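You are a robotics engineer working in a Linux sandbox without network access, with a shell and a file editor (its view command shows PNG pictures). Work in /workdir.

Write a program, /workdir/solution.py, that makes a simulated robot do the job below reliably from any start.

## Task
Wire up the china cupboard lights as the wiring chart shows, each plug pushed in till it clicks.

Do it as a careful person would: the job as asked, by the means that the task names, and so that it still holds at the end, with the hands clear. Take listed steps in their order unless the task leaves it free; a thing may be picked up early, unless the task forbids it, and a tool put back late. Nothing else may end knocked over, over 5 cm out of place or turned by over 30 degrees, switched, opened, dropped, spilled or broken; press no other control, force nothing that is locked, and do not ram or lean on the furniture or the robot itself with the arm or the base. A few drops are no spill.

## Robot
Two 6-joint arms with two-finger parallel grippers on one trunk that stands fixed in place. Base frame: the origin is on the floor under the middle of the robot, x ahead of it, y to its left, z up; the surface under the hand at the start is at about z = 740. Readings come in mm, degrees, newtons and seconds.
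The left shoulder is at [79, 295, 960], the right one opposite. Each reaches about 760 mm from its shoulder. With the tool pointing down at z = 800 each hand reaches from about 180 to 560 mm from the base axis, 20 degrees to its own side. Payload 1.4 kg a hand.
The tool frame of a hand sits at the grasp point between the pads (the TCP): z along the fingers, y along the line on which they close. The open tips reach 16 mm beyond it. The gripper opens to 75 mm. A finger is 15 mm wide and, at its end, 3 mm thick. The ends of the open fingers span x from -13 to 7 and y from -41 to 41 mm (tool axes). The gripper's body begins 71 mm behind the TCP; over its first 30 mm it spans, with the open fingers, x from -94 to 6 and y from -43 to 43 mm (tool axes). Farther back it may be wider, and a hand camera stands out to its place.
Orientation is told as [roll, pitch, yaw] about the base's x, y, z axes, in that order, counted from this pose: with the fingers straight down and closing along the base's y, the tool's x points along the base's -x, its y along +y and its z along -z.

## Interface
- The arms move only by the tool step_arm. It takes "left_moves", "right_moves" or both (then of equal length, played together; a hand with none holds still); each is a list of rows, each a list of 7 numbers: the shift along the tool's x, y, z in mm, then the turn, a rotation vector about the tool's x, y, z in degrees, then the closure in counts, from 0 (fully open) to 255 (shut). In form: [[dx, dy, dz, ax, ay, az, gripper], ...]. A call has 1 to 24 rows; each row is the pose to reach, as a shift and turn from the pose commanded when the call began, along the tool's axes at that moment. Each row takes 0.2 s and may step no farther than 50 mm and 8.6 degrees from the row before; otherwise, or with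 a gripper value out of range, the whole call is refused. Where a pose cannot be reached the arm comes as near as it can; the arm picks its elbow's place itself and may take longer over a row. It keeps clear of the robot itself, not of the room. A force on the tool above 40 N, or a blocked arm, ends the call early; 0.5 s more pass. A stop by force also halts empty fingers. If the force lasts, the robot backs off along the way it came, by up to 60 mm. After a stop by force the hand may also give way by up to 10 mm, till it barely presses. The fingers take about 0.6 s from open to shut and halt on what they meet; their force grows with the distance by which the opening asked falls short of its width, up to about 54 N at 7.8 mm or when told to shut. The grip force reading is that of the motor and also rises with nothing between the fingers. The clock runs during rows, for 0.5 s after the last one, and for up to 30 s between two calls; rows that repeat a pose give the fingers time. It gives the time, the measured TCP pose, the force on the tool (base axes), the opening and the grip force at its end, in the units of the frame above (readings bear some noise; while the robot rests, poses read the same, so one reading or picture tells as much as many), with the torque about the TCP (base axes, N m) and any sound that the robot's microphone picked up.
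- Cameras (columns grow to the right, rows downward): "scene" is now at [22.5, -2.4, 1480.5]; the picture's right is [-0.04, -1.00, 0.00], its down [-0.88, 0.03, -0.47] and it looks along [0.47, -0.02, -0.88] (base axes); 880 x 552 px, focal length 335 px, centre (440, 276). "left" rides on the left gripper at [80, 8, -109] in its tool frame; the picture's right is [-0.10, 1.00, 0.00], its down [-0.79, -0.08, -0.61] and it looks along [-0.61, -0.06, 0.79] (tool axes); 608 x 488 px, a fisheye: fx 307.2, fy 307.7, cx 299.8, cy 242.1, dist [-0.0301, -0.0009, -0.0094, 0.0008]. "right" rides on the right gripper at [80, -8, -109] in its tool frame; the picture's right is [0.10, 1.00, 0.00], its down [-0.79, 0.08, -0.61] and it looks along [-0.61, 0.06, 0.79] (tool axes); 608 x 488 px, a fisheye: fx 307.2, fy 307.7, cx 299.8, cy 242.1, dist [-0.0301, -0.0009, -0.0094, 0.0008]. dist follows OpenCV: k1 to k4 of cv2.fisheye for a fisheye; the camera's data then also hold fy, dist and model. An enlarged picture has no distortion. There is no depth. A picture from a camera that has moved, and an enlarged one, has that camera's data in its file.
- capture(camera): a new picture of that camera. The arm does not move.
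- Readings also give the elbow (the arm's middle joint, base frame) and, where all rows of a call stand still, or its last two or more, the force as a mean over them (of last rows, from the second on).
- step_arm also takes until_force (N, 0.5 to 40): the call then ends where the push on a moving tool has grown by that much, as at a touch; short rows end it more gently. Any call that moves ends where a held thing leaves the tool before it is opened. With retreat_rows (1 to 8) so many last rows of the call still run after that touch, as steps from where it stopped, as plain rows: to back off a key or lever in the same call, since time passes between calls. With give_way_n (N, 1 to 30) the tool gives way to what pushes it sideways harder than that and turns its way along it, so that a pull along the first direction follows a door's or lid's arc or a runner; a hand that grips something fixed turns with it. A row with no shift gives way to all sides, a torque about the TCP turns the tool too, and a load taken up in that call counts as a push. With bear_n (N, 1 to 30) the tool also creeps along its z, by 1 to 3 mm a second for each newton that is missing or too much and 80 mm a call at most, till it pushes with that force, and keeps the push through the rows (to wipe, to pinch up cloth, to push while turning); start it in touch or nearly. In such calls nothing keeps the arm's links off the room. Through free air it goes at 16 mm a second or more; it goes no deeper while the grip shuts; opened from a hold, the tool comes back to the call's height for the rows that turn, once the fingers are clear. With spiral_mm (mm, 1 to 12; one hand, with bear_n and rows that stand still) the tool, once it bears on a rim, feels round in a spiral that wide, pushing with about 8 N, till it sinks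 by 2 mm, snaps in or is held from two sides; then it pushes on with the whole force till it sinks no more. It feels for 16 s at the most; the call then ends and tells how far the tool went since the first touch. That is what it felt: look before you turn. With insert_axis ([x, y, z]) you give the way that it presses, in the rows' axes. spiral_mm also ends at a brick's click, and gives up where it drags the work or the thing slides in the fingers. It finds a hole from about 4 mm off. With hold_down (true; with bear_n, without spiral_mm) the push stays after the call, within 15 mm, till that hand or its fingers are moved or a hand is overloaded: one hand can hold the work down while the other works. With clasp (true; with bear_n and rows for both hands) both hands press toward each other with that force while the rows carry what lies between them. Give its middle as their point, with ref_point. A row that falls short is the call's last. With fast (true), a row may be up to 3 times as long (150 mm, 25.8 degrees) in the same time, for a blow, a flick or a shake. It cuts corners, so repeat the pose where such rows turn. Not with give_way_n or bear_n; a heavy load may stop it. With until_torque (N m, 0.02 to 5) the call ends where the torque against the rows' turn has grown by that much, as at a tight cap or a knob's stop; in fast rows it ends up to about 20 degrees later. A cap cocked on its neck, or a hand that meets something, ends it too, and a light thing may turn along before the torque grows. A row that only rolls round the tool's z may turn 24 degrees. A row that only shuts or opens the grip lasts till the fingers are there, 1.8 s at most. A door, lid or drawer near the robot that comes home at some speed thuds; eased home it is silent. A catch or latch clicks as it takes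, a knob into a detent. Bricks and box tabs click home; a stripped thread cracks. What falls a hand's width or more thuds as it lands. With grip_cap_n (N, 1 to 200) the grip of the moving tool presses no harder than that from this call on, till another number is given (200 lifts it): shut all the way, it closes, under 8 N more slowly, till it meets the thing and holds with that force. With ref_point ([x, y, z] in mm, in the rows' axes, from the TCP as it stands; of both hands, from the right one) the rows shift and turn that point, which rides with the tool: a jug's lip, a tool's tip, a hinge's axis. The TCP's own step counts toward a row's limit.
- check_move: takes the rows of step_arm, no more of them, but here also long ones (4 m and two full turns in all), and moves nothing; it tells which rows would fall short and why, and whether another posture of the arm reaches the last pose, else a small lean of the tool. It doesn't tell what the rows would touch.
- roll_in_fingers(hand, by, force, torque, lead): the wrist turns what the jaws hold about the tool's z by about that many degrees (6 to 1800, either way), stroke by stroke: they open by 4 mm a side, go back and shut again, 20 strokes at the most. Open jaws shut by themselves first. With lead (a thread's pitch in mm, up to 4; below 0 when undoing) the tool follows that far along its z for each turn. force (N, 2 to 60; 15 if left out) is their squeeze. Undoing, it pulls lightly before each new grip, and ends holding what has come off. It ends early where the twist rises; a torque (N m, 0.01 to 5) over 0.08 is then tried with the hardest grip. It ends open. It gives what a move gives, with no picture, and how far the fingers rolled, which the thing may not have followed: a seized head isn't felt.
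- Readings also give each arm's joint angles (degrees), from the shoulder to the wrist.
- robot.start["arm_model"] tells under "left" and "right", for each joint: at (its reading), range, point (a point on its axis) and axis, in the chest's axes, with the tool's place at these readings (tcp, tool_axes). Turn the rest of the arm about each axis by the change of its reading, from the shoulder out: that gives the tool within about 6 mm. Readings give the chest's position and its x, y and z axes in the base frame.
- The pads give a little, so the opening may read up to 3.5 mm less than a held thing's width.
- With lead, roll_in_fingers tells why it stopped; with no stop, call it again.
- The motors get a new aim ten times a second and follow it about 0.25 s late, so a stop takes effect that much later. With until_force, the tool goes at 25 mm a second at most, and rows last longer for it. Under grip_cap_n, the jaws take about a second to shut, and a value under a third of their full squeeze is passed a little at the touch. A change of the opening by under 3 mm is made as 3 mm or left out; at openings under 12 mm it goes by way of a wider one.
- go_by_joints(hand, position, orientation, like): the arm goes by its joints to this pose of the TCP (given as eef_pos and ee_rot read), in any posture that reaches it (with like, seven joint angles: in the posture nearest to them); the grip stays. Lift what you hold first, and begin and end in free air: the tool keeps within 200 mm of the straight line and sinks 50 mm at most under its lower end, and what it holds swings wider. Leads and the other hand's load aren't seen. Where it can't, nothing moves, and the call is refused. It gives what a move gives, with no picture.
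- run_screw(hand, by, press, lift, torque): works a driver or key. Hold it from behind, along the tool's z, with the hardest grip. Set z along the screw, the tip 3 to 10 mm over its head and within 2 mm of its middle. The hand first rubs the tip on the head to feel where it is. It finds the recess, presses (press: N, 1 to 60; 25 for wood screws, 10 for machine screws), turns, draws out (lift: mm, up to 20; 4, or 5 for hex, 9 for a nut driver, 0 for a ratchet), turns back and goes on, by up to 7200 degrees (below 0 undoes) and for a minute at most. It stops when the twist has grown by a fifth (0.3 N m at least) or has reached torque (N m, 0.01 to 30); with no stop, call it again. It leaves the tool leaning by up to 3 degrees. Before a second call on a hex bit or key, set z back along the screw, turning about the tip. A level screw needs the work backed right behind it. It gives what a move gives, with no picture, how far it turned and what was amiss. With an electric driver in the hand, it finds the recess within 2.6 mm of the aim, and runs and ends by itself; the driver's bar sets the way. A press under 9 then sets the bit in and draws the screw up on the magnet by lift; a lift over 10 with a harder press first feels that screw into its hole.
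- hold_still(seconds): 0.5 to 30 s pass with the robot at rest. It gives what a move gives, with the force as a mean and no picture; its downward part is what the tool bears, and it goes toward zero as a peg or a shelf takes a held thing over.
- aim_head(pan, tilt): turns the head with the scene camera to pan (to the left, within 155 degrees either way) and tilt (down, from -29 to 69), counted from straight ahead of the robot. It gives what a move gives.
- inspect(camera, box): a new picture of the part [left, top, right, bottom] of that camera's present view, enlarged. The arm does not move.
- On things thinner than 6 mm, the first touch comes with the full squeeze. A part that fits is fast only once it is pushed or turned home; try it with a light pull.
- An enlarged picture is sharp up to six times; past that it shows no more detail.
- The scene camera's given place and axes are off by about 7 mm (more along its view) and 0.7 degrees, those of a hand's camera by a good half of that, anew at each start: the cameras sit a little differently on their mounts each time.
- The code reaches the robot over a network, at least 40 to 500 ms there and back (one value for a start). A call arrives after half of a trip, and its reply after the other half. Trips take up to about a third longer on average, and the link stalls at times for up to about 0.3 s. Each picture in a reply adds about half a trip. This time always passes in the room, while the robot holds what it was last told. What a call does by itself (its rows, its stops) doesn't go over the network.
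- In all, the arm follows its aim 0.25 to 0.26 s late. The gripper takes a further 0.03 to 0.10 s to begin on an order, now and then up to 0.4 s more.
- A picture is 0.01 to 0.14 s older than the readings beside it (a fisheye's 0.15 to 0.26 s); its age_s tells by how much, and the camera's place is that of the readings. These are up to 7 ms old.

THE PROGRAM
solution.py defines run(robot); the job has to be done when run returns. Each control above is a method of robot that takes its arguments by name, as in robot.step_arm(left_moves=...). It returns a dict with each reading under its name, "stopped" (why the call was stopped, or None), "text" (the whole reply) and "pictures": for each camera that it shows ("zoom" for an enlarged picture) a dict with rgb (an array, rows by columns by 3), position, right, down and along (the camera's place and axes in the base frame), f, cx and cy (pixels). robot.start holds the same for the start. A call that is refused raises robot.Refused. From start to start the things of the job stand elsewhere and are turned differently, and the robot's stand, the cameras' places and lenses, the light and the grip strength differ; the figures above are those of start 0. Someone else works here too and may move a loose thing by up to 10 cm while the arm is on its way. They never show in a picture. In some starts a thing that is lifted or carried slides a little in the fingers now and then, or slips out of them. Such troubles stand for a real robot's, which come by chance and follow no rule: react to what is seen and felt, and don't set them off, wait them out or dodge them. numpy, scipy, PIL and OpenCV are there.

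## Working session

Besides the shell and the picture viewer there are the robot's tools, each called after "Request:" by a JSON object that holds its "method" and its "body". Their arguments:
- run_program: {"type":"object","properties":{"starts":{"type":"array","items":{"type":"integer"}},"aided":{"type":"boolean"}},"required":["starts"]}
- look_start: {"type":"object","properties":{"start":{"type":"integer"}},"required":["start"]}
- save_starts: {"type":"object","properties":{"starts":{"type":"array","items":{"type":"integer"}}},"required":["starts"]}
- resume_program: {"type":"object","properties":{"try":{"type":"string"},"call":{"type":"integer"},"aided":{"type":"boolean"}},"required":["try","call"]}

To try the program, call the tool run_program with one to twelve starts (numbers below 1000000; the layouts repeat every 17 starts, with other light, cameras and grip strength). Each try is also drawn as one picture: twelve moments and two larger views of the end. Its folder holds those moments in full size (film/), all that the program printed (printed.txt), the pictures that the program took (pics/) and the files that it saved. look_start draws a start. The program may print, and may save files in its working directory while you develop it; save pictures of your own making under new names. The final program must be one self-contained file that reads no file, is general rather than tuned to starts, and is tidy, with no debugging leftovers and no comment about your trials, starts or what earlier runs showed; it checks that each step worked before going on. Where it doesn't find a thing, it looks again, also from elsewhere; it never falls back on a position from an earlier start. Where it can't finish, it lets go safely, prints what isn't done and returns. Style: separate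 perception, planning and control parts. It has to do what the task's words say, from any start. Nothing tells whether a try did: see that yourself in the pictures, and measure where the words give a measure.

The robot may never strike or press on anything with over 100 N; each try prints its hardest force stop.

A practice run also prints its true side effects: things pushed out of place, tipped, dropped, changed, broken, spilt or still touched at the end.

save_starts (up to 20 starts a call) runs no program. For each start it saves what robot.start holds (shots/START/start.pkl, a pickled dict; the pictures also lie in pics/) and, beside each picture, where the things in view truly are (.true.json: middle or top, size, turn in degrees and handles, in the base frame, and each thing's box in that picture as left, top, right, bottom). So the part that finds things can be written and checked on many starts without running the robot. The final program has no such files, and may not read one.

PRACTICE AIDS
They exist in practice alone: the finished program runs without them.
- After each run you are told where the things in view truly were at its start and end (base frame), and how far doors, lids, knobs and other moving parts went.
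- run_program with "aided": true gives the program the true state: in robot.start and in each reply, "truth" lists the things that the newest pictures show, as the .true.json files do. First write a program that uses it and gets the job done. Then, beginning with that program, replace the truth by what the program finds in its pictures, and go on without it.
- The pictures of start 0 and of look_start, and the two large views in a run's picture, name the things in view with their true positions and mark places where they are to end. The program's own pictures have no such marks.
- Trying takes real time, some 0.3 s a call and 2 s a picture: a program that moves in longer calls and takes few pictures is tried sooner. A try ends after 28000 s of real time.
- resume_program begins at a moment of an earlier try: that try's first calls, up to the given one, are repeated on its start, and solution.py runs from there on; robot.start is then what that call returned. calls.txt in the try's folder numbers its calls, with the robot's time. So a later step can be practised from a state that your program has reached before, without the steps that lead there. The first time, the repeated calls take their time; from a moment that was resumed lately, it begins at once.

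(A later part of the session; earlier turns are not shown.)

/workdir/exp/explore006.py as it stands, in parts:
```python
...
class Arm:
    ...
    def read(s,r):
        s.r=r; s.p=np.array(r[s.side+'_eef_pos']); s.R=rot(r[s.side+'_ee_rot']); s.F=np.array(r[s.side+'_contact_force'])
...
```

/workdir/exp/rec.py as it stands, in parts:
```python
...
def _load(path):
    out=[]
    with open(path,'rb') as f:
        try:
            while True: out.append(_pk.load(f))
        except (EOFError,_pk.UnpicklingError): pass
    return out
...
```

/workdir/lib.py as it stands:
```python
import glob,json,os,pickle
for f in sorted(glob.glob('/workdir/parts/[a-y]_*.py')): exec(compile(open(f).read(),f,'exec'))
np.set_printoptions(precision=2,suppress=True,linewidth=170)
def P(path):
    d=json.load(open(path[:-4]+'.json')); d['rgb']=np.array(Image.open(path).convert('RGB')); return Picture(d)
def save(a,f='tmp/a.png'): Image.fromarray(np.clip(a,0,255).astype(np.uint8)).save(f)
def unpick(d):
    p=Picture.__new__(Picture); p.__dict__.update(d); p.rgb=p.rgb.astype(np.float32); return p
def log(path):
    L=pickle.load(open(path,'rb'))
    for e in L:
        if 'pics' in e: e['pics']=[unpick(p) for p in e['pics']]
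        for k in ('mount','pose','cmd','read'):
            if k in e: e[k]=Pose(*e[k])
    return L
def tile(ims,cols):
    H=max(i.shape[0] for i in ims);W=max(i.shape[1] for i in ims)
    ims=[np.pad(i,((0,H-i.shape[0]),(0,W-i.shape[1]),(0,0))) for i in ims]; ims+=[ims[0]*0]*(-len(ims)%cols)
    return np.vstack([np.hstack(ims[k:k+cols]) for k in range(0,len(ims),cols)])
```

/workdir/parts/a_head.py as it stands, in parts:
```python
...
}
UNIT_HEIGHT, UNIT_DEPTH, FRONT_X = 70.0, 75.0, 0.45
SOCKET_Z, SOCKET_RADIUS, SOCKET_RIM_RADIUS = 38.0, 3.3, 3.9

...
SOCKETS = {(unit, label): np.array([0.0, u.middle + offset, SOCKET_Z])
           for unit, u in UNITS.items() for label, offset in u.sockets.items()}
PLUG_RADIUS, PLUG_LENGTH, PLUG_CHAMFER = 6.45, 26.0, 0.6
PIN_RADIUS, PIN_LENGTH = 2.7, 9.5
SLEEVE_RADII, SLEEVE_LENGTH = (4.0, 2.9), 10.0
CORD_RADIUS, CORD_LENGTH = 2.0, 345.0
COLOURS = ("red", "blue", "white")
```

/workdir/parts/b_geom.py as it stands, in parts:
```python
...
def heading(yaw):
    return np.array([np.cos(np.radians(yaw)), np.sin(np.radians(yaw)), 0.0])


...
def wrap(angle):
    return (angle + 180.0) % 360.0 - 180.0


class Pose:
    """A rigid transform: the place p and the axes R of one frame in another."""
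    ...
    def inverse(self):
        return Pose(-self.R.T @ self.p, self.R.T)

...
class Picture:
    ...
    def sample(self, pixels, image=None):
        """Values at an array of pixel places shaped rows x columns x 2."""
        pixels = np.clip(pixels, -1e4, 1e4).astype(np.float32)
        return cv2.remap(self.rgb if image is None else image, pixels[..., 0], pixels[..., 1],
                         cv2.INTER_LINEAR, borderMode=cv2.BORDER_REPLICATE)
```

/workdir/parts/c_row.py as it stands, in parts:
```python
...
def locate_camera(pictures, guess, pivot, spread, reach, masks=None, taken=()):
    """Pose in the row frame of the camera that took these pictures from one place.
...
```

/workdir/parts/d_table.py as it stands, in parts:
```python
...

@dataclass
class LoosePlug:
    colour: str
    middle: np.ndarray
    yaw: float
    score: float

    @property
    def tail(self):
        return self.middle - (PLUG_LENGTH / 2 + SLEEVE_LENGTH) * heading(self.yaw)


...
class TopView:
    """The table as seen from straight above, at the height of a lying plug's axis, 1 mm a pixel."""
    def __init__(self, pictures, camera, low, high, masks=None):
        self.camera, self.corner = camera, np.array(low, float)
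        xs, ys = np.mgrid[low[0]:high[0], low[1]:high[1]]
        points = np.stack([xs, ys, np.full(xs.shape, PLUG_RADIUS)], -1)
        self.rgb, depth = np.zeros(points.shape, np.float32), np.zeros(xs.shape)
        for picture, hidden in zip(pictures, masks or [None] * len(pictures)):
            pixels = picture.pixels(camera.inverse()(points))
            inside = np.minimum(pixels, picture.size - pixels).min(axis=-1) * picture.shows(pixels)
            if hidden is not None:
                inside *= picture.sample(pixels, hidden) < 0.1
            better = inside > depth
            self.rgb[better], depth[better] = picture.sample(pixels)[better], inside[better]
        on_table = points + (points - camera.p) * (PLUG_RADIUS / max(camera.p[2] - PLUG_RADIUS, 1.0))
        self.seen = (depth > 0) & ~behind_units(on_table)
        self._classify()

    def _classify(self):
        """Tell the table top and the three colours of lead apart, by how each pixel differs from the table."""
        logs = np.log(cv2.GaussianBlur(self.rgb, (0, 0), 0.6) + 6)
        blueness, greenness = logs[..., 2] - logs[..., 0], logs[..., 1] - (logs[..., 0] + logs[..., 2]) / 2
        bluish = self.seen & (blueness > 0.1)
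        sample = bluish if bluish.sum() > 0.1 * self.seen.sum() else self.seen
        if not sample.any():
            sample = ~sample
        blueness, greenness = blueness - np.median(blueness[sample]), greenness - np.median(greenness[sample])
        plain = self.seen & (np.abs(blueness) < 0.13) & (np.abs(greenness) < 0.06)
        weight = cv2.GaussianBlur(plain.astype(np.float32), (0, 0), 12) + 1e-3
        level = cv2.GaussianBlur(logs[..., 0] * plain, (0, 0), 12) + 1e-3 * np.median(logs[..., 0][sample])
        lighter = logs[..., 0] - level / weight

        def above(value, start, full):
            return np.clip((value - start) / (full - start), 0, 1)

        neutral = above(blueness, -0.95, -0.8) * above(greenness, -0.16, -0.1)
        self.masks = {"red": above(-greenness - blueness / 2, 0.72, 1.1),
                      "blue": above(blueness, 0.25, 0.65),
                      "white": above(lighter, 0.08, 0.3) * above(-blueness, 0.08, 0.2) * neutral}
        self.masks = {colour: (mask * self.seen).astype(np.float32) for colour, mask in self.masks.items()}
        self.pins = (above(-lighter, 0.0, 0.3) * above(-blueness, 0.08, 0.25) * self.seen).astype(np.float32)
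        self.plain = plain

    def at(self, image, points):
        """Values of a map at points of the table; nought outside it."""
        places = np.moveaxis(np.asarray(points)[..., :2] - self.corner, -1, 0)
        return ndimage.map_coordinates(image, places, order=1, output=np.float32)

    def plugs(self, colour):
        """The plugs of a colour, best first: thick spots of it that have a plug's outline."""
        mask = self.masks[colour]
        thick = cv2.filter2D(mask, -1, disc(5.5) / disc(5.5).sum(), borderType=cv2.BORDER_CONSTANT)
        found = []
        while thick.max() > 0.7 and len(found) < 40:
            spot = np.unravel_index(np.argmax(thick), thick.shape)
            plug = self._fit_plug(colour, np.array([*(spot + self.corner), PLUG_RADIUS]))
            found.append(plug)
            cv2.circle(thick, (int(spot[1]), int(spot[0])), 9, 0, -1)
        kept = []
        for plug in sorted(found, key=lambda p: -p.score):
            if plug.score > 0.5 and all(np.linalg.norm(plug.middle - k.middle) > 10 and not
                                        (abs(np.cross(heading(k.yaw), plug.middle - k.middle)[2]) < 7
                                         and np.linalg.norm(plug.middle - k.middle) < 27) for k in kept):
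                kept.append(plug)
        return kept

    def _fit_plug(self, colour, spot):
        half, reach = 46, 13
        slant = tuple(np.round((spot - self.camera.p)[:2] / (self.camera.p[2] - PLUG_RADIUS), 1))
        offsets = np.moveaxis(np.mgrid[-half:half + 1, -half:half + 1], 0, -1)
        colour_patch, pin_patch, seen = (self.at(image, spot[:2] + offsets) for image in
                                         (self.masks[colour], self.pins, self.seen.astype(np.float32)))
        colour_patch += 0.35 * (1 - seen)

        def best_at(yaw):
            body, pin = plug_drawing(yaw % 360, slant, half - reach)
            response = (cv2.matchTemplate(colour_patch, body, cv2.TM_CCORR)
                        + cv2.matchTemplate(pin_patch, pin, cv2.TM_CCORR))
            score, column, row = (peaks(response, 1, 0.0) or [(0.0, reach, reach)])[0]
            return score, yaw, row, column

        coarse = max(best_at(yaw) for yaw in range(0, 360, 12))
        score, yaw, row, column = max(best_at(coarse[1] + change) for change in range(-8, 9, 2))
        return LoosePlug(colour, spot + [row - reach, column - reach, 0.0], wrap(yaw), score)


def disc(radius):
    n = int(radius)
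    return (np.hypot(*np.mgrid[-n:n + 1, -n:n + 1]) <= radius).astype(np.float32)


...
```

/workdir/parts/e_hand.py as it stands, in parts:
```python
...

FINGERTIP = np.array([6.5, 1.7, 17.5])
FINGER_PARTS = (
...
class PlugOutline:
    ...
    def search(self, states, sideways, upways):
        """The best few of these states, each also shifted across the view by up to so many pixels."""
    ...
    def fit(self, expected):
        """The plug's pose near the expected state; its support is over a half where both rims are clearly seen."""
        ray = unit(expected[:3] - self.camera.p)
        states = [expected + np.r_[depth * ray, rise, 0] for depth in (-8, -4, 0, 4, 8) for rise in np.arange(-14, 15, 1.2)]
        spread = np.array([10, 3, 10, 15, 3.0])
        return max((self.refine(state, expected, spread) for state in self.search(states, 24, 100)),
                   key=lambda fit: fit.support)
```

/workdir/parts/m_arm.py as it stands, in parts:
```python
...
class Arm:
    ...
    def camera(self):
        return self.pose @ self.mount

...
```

Request:
{"method": "resume_program", "body": {"try": "012_start9", "call": 33, "aided": true}}

```text
start 9: the program ran to its end; ended at 221 s after 107 calls; force stops 0; side effects: cl lead b is still touched; picture: runs/013_start9/film.png
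truly, at the start (base frame, mm): red lead middle [352.0, 93.0, 742.0]; red plug middle [433.0, 122.0, 746.0], turned -87.0 degrees; red plug middle [436.0, 72.0, 746.0], turned -87.0 degrees; blue lead middle [415.0, -103.0, 747.0]; blue plug middle [501.0, -121.0, 746.0], turned -119.0 degrees; blue plug middle [472.0, -172.0, 746.0], turned -121.0 degrees; white lead middle [320.0, 293.0, 742.0]; white plug middle [393.0, 340.0, 746.0], turned -74.0 degrees; white plug middle [407.0, 292.0, 746.0], turned -74.0 degrees; white lead middle [401.0, -73.0, 742.0]; white plug middle [463.0, -21.0, 746.0], turned -68.0 degrees; white plug middle [491.0, -59.0, 746.0], turned -66.0 degrees; white lead middle [341.0, -362.0, 742.0]; white plug middle [424.0, -338.0, 746.0], turned -91.0 degrees; white plug middle [423.0, -388.0, 746.0], turned -91.0 degrees
truly, at the end (base frame, mm): red lead middle [385.0, 77.0, 762.0]; red plug middle [438.0, 122.0, 747.0], turned -73.0 degrees; red plug middle [494.0, 76.0, 795.0], turned -89.0 degrees; blue lead middle [415.0, -103.0, 747.0]; blue plug middle [501.0, -121.0, 746.0], turned -119.0 degrees; blue plug middle [472.0, -172.0, 746.0], turned -121.0 degrees; white lead middle [320.0, 293.0, 742.0]; white plug middle [393.0, 340.0, 746.0], turned -74.0 degrees; white plug middle [407.0, 292.0, 746.0], turned -74.0 degrees; white lead middle [401.0, -73.0, 742.0]; white plug middle [463.0, -21.0, 746.0], turned -68.0 degrees; white plug middle [491.0, -59.0, 746.0], turned -66.0 degrees; white lead middle [341.0, -362.0, 742.0]; white plug middle [424.0, -338.0, 746.0], turned -91.0 degrees; white plug middle [423.0, -388.0, 746.0], turned -91.0 degrees
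 780.0], 89)
   back [19.9 -2.7 -2.9]
OFF (0, 0, 1.5)
72 F1 tip [0.3 0.2 0.3] hit [0.2 0.4] rot [ 0.2  4.7 -0.4] st [ 11.3 -12.9  -4. ] 0.84 F [ 1.1  1.  -0.4] [-1.3 -1.   0.5] ([512.0, 70.0, 782.0], 86)
75 F5 tip [2.2 0.2 0.2] hit [0.3 1.2] rot [ 0.   4.1 -0.3] st [ 11.6 -13.   -3.8] 0.85 F [ 5.6 -0.   0.1] [-4.3  0.   0.9] ([514.0, 70.0, 782.0], 86)
78 F10 tip [3.7 0.1 0.1] hit [0.3 1.7] rot [-0.1  3.5 -0.2] st [ 12.  -13.3  -3.5] 0.83 F [12.1 -1.4  0.4] [-9.3 -0.3 -1. ] ([515.0, 70.0, 781.0], 86)
   back [11.3 -2.9 -3.1]
OFF (0, 0, -1.5)
87 F1 tip [1.3 0.1 0.1] hit [0.2 0.7] rot [-0.4  3.8 -0.3] st [ 11.8 -13.1  -3.7] 0.82 F [ 3.   0.6 -2.3] [-2.9 -1.2  1.7] ([513.0, 70.0, 781.0], 86)
90 F5 tip [2.6 0.1 0.1] hit [0.3 1.3] rot [-0.6  3.5 -0.4] st [ 11.9 -13.2  -3.6] 0.84 F [ 6.8 -0.4 -2. ] [-5.7 -1.   1.4] ([514.0, 70.0, 781.0], 86)
93 F10 tip [3.5 0.2 0.2] hit [0.4 1.7] rot [-0.8  3.6 -0.2] st [ 11.3 -12.9  -4. ] 0.84 F [11.5 -0.5 -1.5] [-9.7  0.4  1.5] ([515.0, 70.0, 781.0], 87)
   back [22.3 -7.7  4.3]
OFF (0, 2.2, 0)
102 F1 tip [3.  0.2 0.3] hit [0.4 1.5] rot [-2.4  1.9 -0.3] st [ 11.1 -12.7  -4.2] 0.85 F [-7.3  5.7  4.3] [ 1.4 -2.5 -4.2] ([515.0, 70.0, 781.0], 89)
105 F5 tip [3.6 0.2 0.2] hit [0.4 1.6] rot [-2.7  1.3 -0.3] st [ 11.7 -13.1  -3.7] 0.84 F [0.1 2.9 4.7] [-0.9 -2.3 -4.1] ([515.0, 70.0, 781.0], 89)
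108 F10 tip [3.7 0.2 0.2] hit [0.4 1.6] rot [-2.8  1.3 -0.3] st [ 11.8 -13.1  -3.8] 0.82 F [5.6 2.1 4.6] [-5.5 -2.3 -3.4] ([515.0, 70.0, 781.0], 89)
   back [ 2.6 -0.6 -1.6]
OFF (0, 0, -2.5)
117 F1 tip [1.1 0.1 0.1] hit [0.2 0.6] rot [-0.1  3.9 -0.3] st [ 11.8 -13.2  -3.5] 0.84 F [ 4.1 -0.8 -0.8] [-3.4  0.   0.8] ([512.0, 70.0, 782.0], 86)
120 F5 tip [2.6 0.1 0.1] hit [0.3 1.3] rot [-0.1  3.8 -0.3] st [ 12.  -13.2  -3.4] 0.84 F [ 4.   1.2 -1. ] [-5.7 -0.1  0.1] ([514.0, 70.0, 782.0], 86)
123 F10 tip [3.6 0.1 0.1] hit [0.3 1.7] rot [-0.3  3.6 -0.1] st [ 11.8 -13.1  -3.6] 0.83 F [10.7 -0.4 -0.5] [-9.8 -1.1 -0.6] ([515.0, 70.0, 781.0], 86)
   back [21.3 -5.7  0.5]
OFF (0, 0, 3.0)
132 F1 tip [3.2 0.2 0.2] hit [0.3 1.5] rot [-1.7  2.1  0.4] st [ 11.7 -13.1  -3.7] 0.83 F [-5.6  3.8  8. ] [ 5.  -3.2 -5.4] ([515.0, 70.0, 781.0], 88)
135 F5 tip [3.4 0.1 0.2] hit [0.3 1.5] rot [-1.8  2.3  0.1] st [ 12.  -13.3  -3.7] 0.84 F [-2.5  3.   7.7] [ 1.2 -1.9 -6.7] ([514.0, 70.0, 781.0], 88)
138 F10 tip [3.  0.2 0.2] hit [0.3 1.5] rot [-1.9  2.6  0.1] st [ 11.6 -13.1  -4.1] 0.84 F [2.7 2.6 7.5] [-3.2 -1.7 -7.9] ([514.0, 70.0, 781.0], 88)
   back [ 1.2 -0.8 -3. ]
```

```bash
cd /workdir; head -16 runs/013_start9/printed.txt | cut -c1-170
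```

```text
mount [  80.5    8.  -108.4] [array([  73.7,    7.9, -103.8]), array([  79.5,    7.4, -105.4])]
26 servo tip [-16.3  -0.9  -1. ] hit [-1.6 -7.8] rot [-0.1 -1.   0.3] st [ 12.6 -13.5   0.7] 0.87 F [ 4.9 -2.8 -0.5] [-1.6  1.1  0.7] ([494.0, 69.0, 779.0], 90)
29 servo tip [-10.1   0.1   1.1] hit [-0.4 -3.3] rot [0.  0.5 0.2] st [ 11.1 -12.7  -0. ] 0.81 F [ 4.1 -2.1 -0.1] [-1.1  0.9  0.2] ([502.0, 70.0, 781.0], 90)
32 servo tip [-3.7 -0.3 -0.1] hit [-0.4 -1.7] rot [ 0.  -0.1  0.3] st [ 11.7 -13.    0.5] 0.81 F [ 1.8 -0.5 -0.6] [-1.7  0.2 -0.1] ([508.0, 69.0, 780.0], 90)
35 near tip [0.  0.2 0.4] hit [0.2 0.4] rot [ 0.1 -0.3 -0.1] st [ 12.  -13.2   0.6] 0.81 F [ 2.8 -1.3 -0.4] [-1.7  0.3  0.4] ([511.0, 70.0, 780.0], 90)
OFF (0, 1.0, 0)
42 F1 tip [-0.7  0.2  0.5] hit [0.2 0.2] rot [-0.3  0.1 -0.1] st [ 11.1 -12.7  -0.1] 0.8 F [ 4.8 -2.2  0. ] [-1.8  0.  -1. ] ([511.0, 70.0, 780.0], 90)
45 F5 tip [1.2 0.2 0.3] hit [0.3 0.8] rot [-0.3  0.3  0. ] st [ 11.1 -12.7  -0.3] 0.83 F [3.9 0.2 0.2] [-5.5  1.  -0.6] ([513.0, 70.0, 780.0], 90)
48 F10 tip [2.7 0.2 0.3] hit [0.3 1.4] rot [-0.4  0.   0.1] st [ 11.  -12.7  -0.4] 0.84 F [ 8.5 -0.1  0.5] [-9.3  0.9 -0.5] ([515.0, 70.0, 780.0], 91)
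   back [ 3.8  1.5 -1.4]
OFF (0, -1.5, 0)
57 F1 tip [0.9 0.2 0.2] hit [0.2 0.6] rot [0.2 1.3 0.1] st [ 12.  -13.2  -0.4] 0.84 F [ 4.4 -1.5 -0.2] [-2.1  0.6 -2.2] ([512.0, 70.0, 781.0], 88)
60 F5 tip [1.9 0.1 0.2] hit [0.2 1.1] rot [0.2 1.6 0.3] st [ 11.5 -12.9  -0.9] 0.82 F [ 6.  -0.4  0. ] [-5.3  1.1 -0.9] ([514.0, 70.0, 781.0], 89)
63 F10 tip [3.  0.2 0.3] hit [0.3 1.7] rot [0.3 1.8 0.1] st [ 11.  -12.6  -1.3] 0.83 F [7.9 0.6 0.1] [-8.8  0.4  0. ] ([515.0, 70.0, 780.0], 89)
   back [19.9 -2.7 -2.9]
OFF (0, 0, 1.5)
```

```bash
cd /workdir; python - <<'EOF'
s=open('parts/a_head.py').read()
s=s.replace("= 38.0, 3.3, 3.9","= 40.0, 3.3, 3.9").replace("70.0, 75.0, 0.45","72.0, 75.0, 0.45")
for a in ('8.4)','8.35)','8.45)','57.5)','57.6)','57.3)','57.55)'):
    s=s.replace(', '+a,', %g)'%(float(a[:-1])+2))
s=s.replace('COLOURS = ("red", "blue", "white")','''COLOURS = ("red", "blue", "white")
PLUG_NOSE, PLUG_TAIL = PLUG_LENGTH / 2 + PIN_LENGTH, PLUG_LENGTH / 2 + SLEEVE_LENGTH

Link = namedtuple("Link", "colour sockets")
WIRING = (
    Link("red", (("supply", "OUT"), ("dimmer", "IN"))),
    Link("blue", (("dimmer", "OUT"), ("splitter", "IN"))),
    Link("white", (("light A", "A"), ("splitter", "A"))),
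    Link("white", (("splitter", "B"), ("light B", "B"))),
    Link("white", (("splitter", "C"), ("light C", "C"))),
)''')
open('parts/a_head.py','w').write(s)
s=open('parts/e_hand.py').read()
s=s.replace("FINGERTIP = np.array([6.5, 1.7, 17.5])","FINGERTIP = np.array([8.3, 1.7, 13.0])")
s=s.replace("self.search(states, 24, 100)","self.search(states, 40, 100)")
open('parts/e_hand.py','w').write(s)
s=open('parts/d_table.py').read()
s=s.replace('''@dataclass
class LoosePlug:
    colour: str
    middle: np.ndarray
    yaw: float
    score: float

    @property
    def tail(self):
        return self.middle - (PLUG_LENGTH / 2 + SLEEVE_LENGTH) * heading(self.yaw)
''','''@dataclass(eq=False)
class Plug:
    colour: str
    middle: np.ndarray
    yaw: float
    score: float = 1.0
    socket: tuple = None

    @property
    def tail(self):
        return self.middle - PLUG_TAIL * heading(self.yaw)


def seated_plug(colour, socket):
    return Plug(colour, SOCKETS[socket] - PLUG_LENGTH / 2 * X, 0.0, socket=socket)
''').replace("LoosePlug(","Plug(")
s=s.replace('''        self.plain = plain
''','''        self.things = np.maximum.reduce(list(self.masks.values()))
        self.table = np.zeros(plain.shape, np.uint8)
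        labels, count = ndimage.label(ndimage.binary_closing(ndimage.binary_opening(plain, disc(2)), disc(5)))
        if count:
            top = np.argwhere(labels == np.argmax(np.bincount(labels.ravel())[1:]) + 1)
            cv2.fillConvexPoly(self.table, cv2.convexHull(top[:, ::-1].astype(np.int32)), 1)

    def apparent(self, point):
        """Where a point above or below the view's plane appears in it."""
        ray = point - self.camera.p
        return self.camera.p + ray * (PLUG_RADIUS - self.camera.p[2]) / ray[2]
''')
s=s.replace('''borderType=cv2.BORDER_CONSTANT)
''','''borderType=cv2.BORDER_CONSTANT)
        thick *= cv2.dilate(self.table, disc(8).astype(np.uint8))
''')
open('parts/d_table.py','w').write(s)
EOF
cat > parts/d_trace.py <<'EOF'


Cord = namedtuple("Cord", "cost path")
TRACE_STEP, TRACE_BENDS, TRACE_BEAM = 4.0, np.array([-24.0, -15, -9, -4, 0, 4, 9, 15, 24]), 350


def trace_cords(view, plug, others):
    """Follow a plug's cord through a top view: the smoothest way, of a cord's length, to each other plug."""
    own = cv2.GaussianBlur(view.masks[plug.colour], (0, 0), 1.1)
    foreign = np.maximum.reduce([mask for colour, mask in view.masks.items() if colour != plug.colour])
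    likely = np.maximum.reduce([np.minimum(own / 0.85, 1), 0.6 * cv2.dilate(foreign, disc(1.5)), 0.4 * ~view.seen])
    tails = np.array([view.apparent(other.tail)[:2] for other in others])
    places, yaws = view.apparent(plug.tail)[None, :2], np.array([plug.yaw + 180.0])
    bends, costs, history, best = np.zeros(1), np.zeros(1), [], [(np.inf, 0, 0)] * len(others)
    for step in range(1, int(1.2 * CORD_LENGTH / TRACE_STEP)):
        parent, bend = np.repeat(np.arange(len(costs)), len(TRACE_BENDS)), np.tile(TRACE_BENDS, len(costs))
        yaws = yaws[parent] + bend
        stride = TRACE_STEP * np.stack([np.cos(np.radians(yaws)), np.sin(np.radians(yaws))], axis=1)
        places = places[parent] + stride
        costs = (costs[parent] + 2 - view.at(likely, places) - view.at(likely, places - stride / 2)
                 + (bend / 30) ** 2 + ((bend - bends[parent]) / 24) ** 2)
        order = np.argsort(costs)
        cells = np.round(np.c_[places / 2, yaws % 360 / 8][order]) @ [1e6, 1e3, 1]
        keep = order[np.sort(np.unique(cells, return_index=True)[1])[:TRACE_BEAM]]
        places, yaws, bends, costs = places[keep], yaws[keep], bend[keep], costs[keep]
        history.append((places, parent[keep]))
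        for k, other in enumerate(others):
            length = CORD_LENGTH - 14 * sum(end.socket is not None for end in (plug, other))
            total = (costs + ((places - tails[k]) ** 2).sum(axis=1) / 12 + (wrap(yaws - other.yaw) / 22) ** 2
                     + ((step * TRACE_STEP - length) / 13) ** 2)
            best[k] = min(best[k], (total.min(), step, total.argmin()))
    cords = []
    for cost, step, index in best:
        path = []
        for places, parent in history[step - 1::-1]:
            path.append(places[index])
            index = parent[index]
        cords.append(Cord(float(cost), np.array(path[::-1])))
    return cords
EOF
cat > t_trace.py <<'EOF'
from lib import *
import time
rows=[]
for s in [0,1,2,3,5,6,7,8,9,10,11,12]:
    pics=[P(f) for f in sorted(glob.glob(f'runs/005_start{s}/pics/*zoom.png'))]
    row=Pose([530,-80,740],np.eye(3))
    g=row.inverse()@pics[0].stated_pose
    cam,cov,good=locate_camera(pics,g,g.p,[60,120,15,.6,.6,3],(200,110))
    tv=TopView(pics,cam,(-340,-480),(20,580))
    im=(tv.rgb*(0.7+0.6*tv.table[...,None])).clip(0,255).astype(np.uint8).copy()
    out=[]; t=time.time()
    for c in COLOURS:
        pl=sorted(tv.plugs(c),key=lambda p:-p.middle[1])
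        for p in pl[::2]:
            o=[q for q in pl if q is not p]; cs=sorted(trace_cords(tv,p,o),key=lambda c:c.cost)
            out.append('%s %.0f/%.0f L%d'%(c[0],cs[0].cost,cs[1].cost if len(cs)>1 else 0,len(cs[0].path)*4))
            for q in cs[0].path: cv2.circle(im,tuple(np.round(q-tv.corner).astype(int)[::-1]),1,(0,200,0),-1)
        out.append('n%d %.2f'%(len(pl),min(p.score for p in pl)))
    tb=np.argwhere(tv.table)
    print(s,out,tb.min(0)+tv.corner,tb.max(0)+tv.corner,round(time.time()-t,1))
    rows.append(cv2.resize(im[::-1,::-1],None,fx=.62,fy=.62,interpolation=cv2.INTER_AREA))
save(tile(rows,3))
EOF
python t_trace.py
```

```text
0 ['r 15/0 L356', 'n2 0.91', 'b 9/0 L356', 'n2 0.95', 'w 8/4425 L356', 'w 9/3089 L352', 'w 17/708 L352', 'w 958/1694 L312', 'n7 0.58'] [-259. -455.] [  7. 535.] 2.4
1 ['r 12/0 L352', 'n2 0.90', 'b 8/0 L356', 'n2 0.95', 'w 17/3114 L356', 'w 14/4611 L356', 'w 9/319 L356', 'w 1035/1137 L320', 'n7 0.59'] [-263. -455.] [  7. 535.] 2.3
2 ['r 12/0 L356', 'n2 0.90', 'b 7/0 L356', 'n2 0.91', 'w 8/4801 L352', 'w 10/3880 L352', 'w 7/60 L356', 'w 50/184 L272', 'n7 0.64'] [-263. -454.] [  7. 536.] 2.6
3 ['r 12/0 L352', 'n2 0.75', 'b 8/0 L352', 'n2 0.97', 'w 9/8664 L352', 'w 10/991 L352', 'w 8/44 L352', 'w 108/218 L216', 'w 611/1737 L400', 'n9 0.55'] [-263. -454.] [  7. 536.] 2.8
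5 ['r 16/0 L356', 'n2 0.83', 'b 7/0 L352', 'n2 0.95', 'w 8/8366 L352', 'w 13/1184 L356', 'w 7/1101 L356', 'w 1584/2598 L332', 'n7 0.66'] [-263. -454.] [  7. 536.] 2.2
6 ['r 24/0 L352', 'n2 0.71', 'b 9/0 L352', 'n2 0.96', 'w 8/5634 L356', 'w 9/4242 L352', 'w 7/37 L356', 'w 338/459 L168', 'n7 0.57'] [-263. -454.] [  7. 536.] 2.1
7 ['r 9/0 L352', 'n2 0.89', 'b 8/0 L352', 'n2 0.92', 'w 8/9518 L356', 'w 11/1017 L352', 'w 7/1172 L356', 'w 1245/1573 L352', 'n7 0.61'] [-263. -454.] [  7. 535.] 2.2
8 ['r 674/0 L220', 'n2 0.86', 'b 9/0 L352', 'n2 0.94', 'w 9/3666 L356', 'w 10/1163 L356', 'w 10/975 L356', 'w 869/959 L368', 'n7 0.64'] [-263. -454.] [  7. 535.] 2.2
9 ['r 11/0 L356', 'n2 0.86', 'b 8/0 L356', 'n2 0.95', 'w 9/5365 L356', 'w 12/2637 L356', 'w 8/970 L352', 'w 1964/3426 L336', 'n7 0.59'] [-263. -454.] [  7. 535.] 2.3
10 ['r 13/0 L352', 'n2 0.75', 'b 7/0 L352', 'n2 0.89', 'w 8/6580 L352', 'w 9/5461 L356', 'w 7/939 L356', 'w 762/948 L344', 'n7 0.58'] [-263. -454.] [  7. 535.] 2.2
11 ['r 20/0 L352', 'n2 0.74', 'b 11/0 L352', 'n2 0.95', 'w 8/3724 L356', 'w 8/2406 L356', 'w 8/222 L356', 'w 77/1274 L336', 'n8 0.53'] [-263. -454.] [  7. 536.] 2.6
12 ['r 11/0 L356', 'n2 0.73', 'b 10/0 L356', 'n2 0.94', 'w 8/11450 L352', 'w 10/820 L352', 'w 9/1466 L352', 'w 2243/3317 L36', 'n7 0.59'] [-263. -454.] [  7. 536.] 2.3
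```

View /workdir/tmp/a.png

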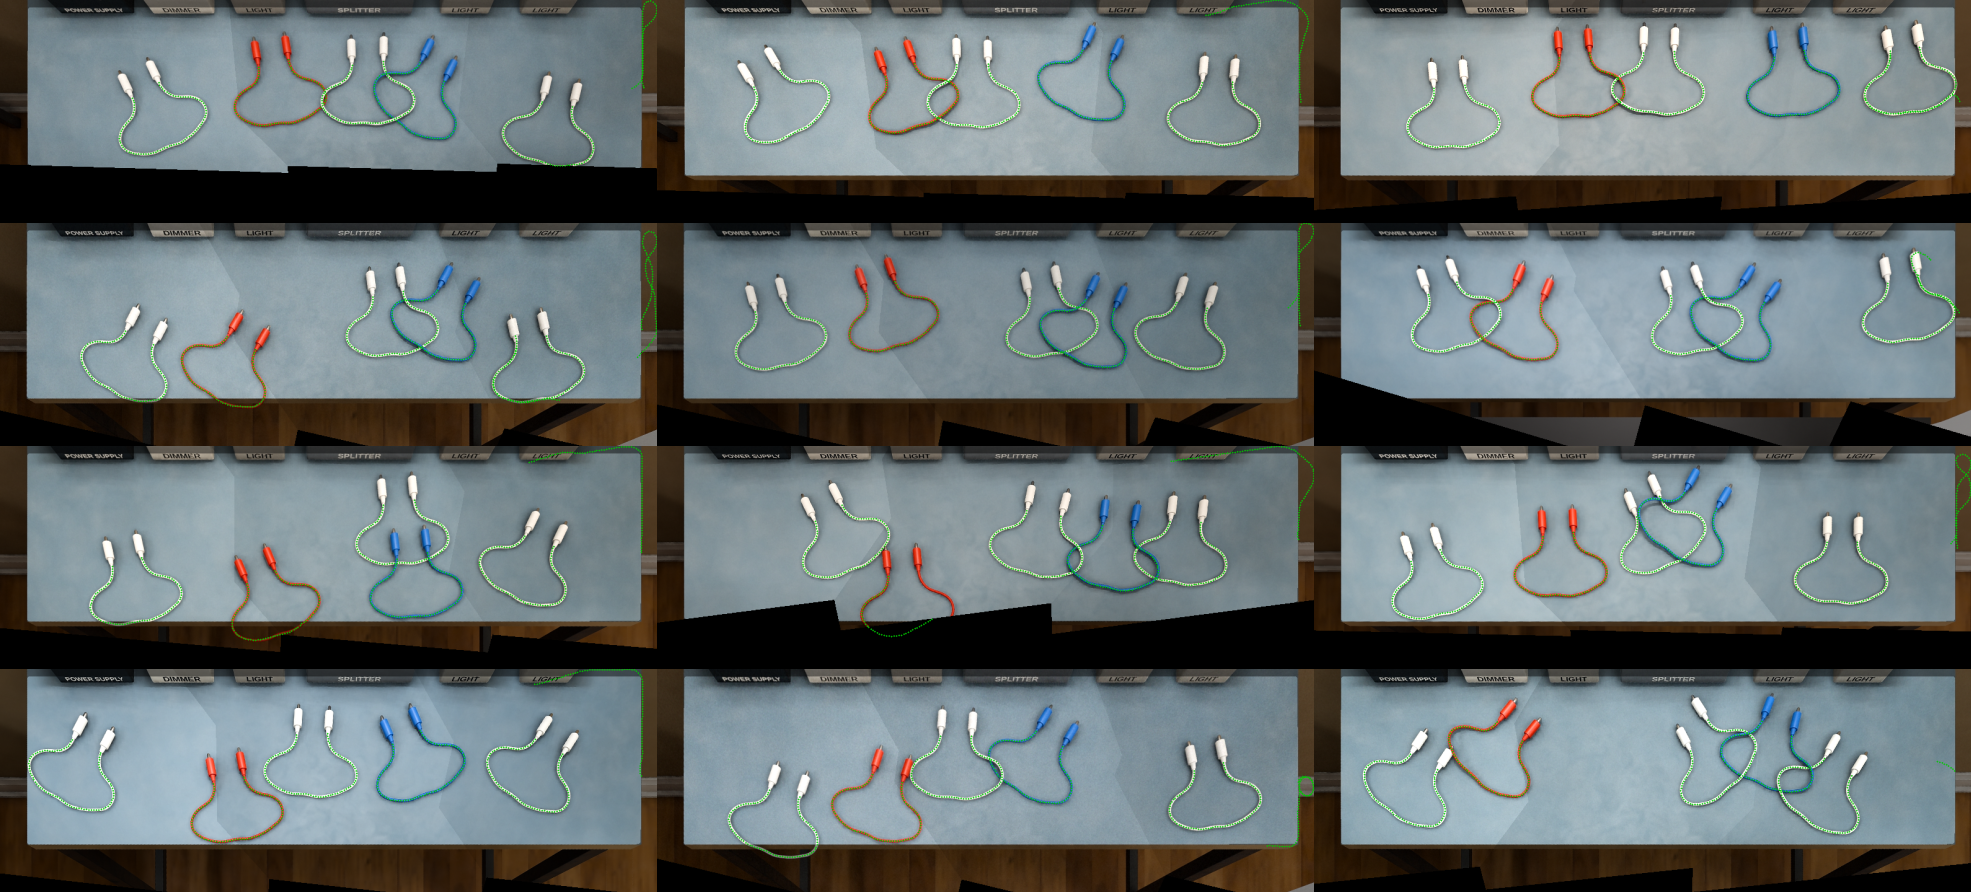

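```bash
cd /workdir; python - <<'EOF'
s=open('parts/a_head.py').read()
s=s.replace("2.0, 345.0","2.0, 354.0")
open('parts/a_head.py','w').write(s)
s=open('parts/d_table.py').read()
a=s.index("            better = inside > depth"); b=s.index("        on_table = points")
s=s[:a]+'''            colours, shared, better = picture.sample(pixels), (inside > 0) & (depth > 0), inside > depth
            if shared.sum() > 200:
                colours *= np.median((self.rgb[shared] + 1) / (colours[shared] + 1), axis=0)
            self.rgb[better], depth[better] = colours[better], inside[better]
'''+s[b:]
a=s.index("        def above("); b=s.index("    def apparent(")
s=s[:a]+'''        self.table = np.zeros(plain.shape, np.uint8)
        labels, count = ndimage.label(ndimage.binary_closing(ndimage.binary_opening(plain, disc(2)), disc(5)))
        if count:
            top = np.argwhere(labels == np.argmax(np.bincount(labels.ravel())[1:]) + 1)
            cv2.fillConvexPoly(self.table, cv2.convexHull(top[:, ::-1].astype(np.int32)), 1)

        neutral = ramp(blueness, -0.95, -0.8) * ramp(greenness, -0.16, -0.1)
        self.masks = {"red": ramp(-greenness - blueness / 2 + 0.35 * self.table, 0.8, 1.15),
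                      "blue": ramp(blueness, 0.25, 0.65),
                      "white": ramp(lighter, 0.08, 0.3) * ramp(-blueness, 0.08, 0.2) * neutral}
        self.masks = {colour: (mask * self.seen).astype(np.float32) for colour, mask in self.masks.items()}
        self.pins = (ramp(-lighter, 0.0, 0.3) * ramp(-blueness, 0.08, 0.25) * self.seen).astype(np.float32)
        self.things = np.maximum.reduce(list(self.masks.values()))

'''+s[b:]
s=s.replace("thick *= cv2.dilate(self.table, disc(8).astype(np.uint8))","thick *= self.table")
s=s.replace('''def disc(radius):''','''def ramp(value, start, full):
    return np.clip((value - start) / (full - start), 0, 1)


def disc(radius):''')
open('parts/d_table.py','w').write(s)
EOF
python t_trace.py | cut -c1-150; python - <<'EOF'
import sys; sys.path.insert(0,'/workdir')
from lib import *
exec(open('exp/rec.py').read().split('_run=run')[0])
T=_load('runs/012_start9/tape.pkl')
for k,e in enumerate(T):
    if e[2].get('heard'): print(k,e[2]['heard'])
print(T[1][2]['text'][-400:])
EOF
```

```text
0 ['r 10/0 L356', 'n2 0.97', 'b 9/0 L356', 'n2 0.95', 'w 7/4487 L356', 'w 9/3117 L356', 'w 17/3890 L356', 'n6 0.94'] [-259. -455.] [  7. 535.] 2.1
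1 ['r 8/0 L352', 'n2 0.97', 'b 8/0 L356', 'n2 0.96', 'w 24/3133 L356', 'w 11/4544 L352', 'w 7/7064 L356', 'n6 0.85'] [-263. -455.] [  7. 535.] 2.0
2 ['r 8/0 L356', 'n2 0.96', 'b 6/0 L356', 'n2 0.91', 'w 8/4789 L356', 'w 9/3895 L356', 'w 6/7709 L352', 'n6 0.92'] [-263. -454.] [  7. 536.] 2.3
3 ['r 7/0 L352', 'n2 0.93', 'b 8/0 L356', 'n2 0.97', 'w 8/8151 L352', 'w 9/986 L356', 'w 7/3228 L356', 'n6 0.90'] [-263. -454.] [  7. 536.] 1.9
5 ['r 7/0 L356', 'n2 0.94', 'b 6/0 L352', 'n2 0.95', 'w 8/8326 L356', 'w 11/1212 L356', 'w 6/1603 L356', 'n6 0.96'] [-263. -454.] [  7. 536.] 1.9
6 ['r 9/0 L356', 'n2 0.92', 'b 10/0 L352', 'n2 0.96', 'w 8/5554 L356', 'w 9/4245 L352', 'w 7/34 L356', 'w 1879/2314 L24', 'n7 0.51'] [-263. -454.] [  
7 ['r 6/0 L352', 'n2 0.98', 'b 7/0 L352', 'n2 0.92', 'w 7/9512 L356', 'w 10/1027 L352', 'w 7/1683 L356', 'n6 0.94'] [-263. -454.] [  7. 535.] 2.0
8 ['r 50/0 L348', 'n2 0.97', 'b 8/0 L356', 'n2 0.94', 'w 8/3650 L356', 'w 9/1162 L356', 'w 10/1419 L352', 'n6 0.94'] [-263. -454.] [  7. 536.] 1.9
9 ['r 6/0 L352', 'n2 0.96', 'b 7/0 L356', 'n2 0.95', 'w 8/5315 L356', 'w 11/2651 L356', 'w 7/4989 L356', 'n6 0.92'] [-263. -454.] [  7. 536.] 1.9
10 ['r 8/0 L352', 'n2 0.95', 'b 6/0 L352', 'n2 0.89', 'w 8/6236 L352', 'w 8/5484 L356', 'w 8/5264 L360', 'n6 0.92'] [-263. -454.] [  7. 535.] 2.0
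11 ['r 8/0 L356', 'n2 0.93', 'b 10/0 L356', 'n2 0.95', 'w 8/3372 L352', 'w 8/2425 L356', 'w 7/9046 L356', 'n6 0.92'] [-263. -454.] [  7. 536.] 2.0
12 ['r 7/0 L356', 'n2 0.92', 'b 10/0 L356', 'n2 0.94', 'w 8/10914 L352', 'w 9/819 L356', 'w 9/1802 L352', 'n6 0.91'] [-263. -454.] [  7. 536.] 2.1
57 snap
29.5, 985.1]
right_ee_rot: [0.4, -0.1, 0.0]
right_contact_force: [-0.4, 0.5, -0.3]
right_ft_torque: [0.03, 0.01, 0.0]
right_gripper_width: 75.0
right_finger_force: 0.0
right_joint angles: [12.8, 8.7, 0.0, 94.1, 77.0, 89.6, 12.8]
right_elbow: [118.0, -287.1, 1221.0]
chest position: [0.1, -0.2, 959.9]
chest axes: [[1.0, 0.0001, 0.0], [-0.0001, 1.0, 0.0], [0.0, 0.0, 1.0]]
head pan, tilt: [-1.8, 59.2]
```

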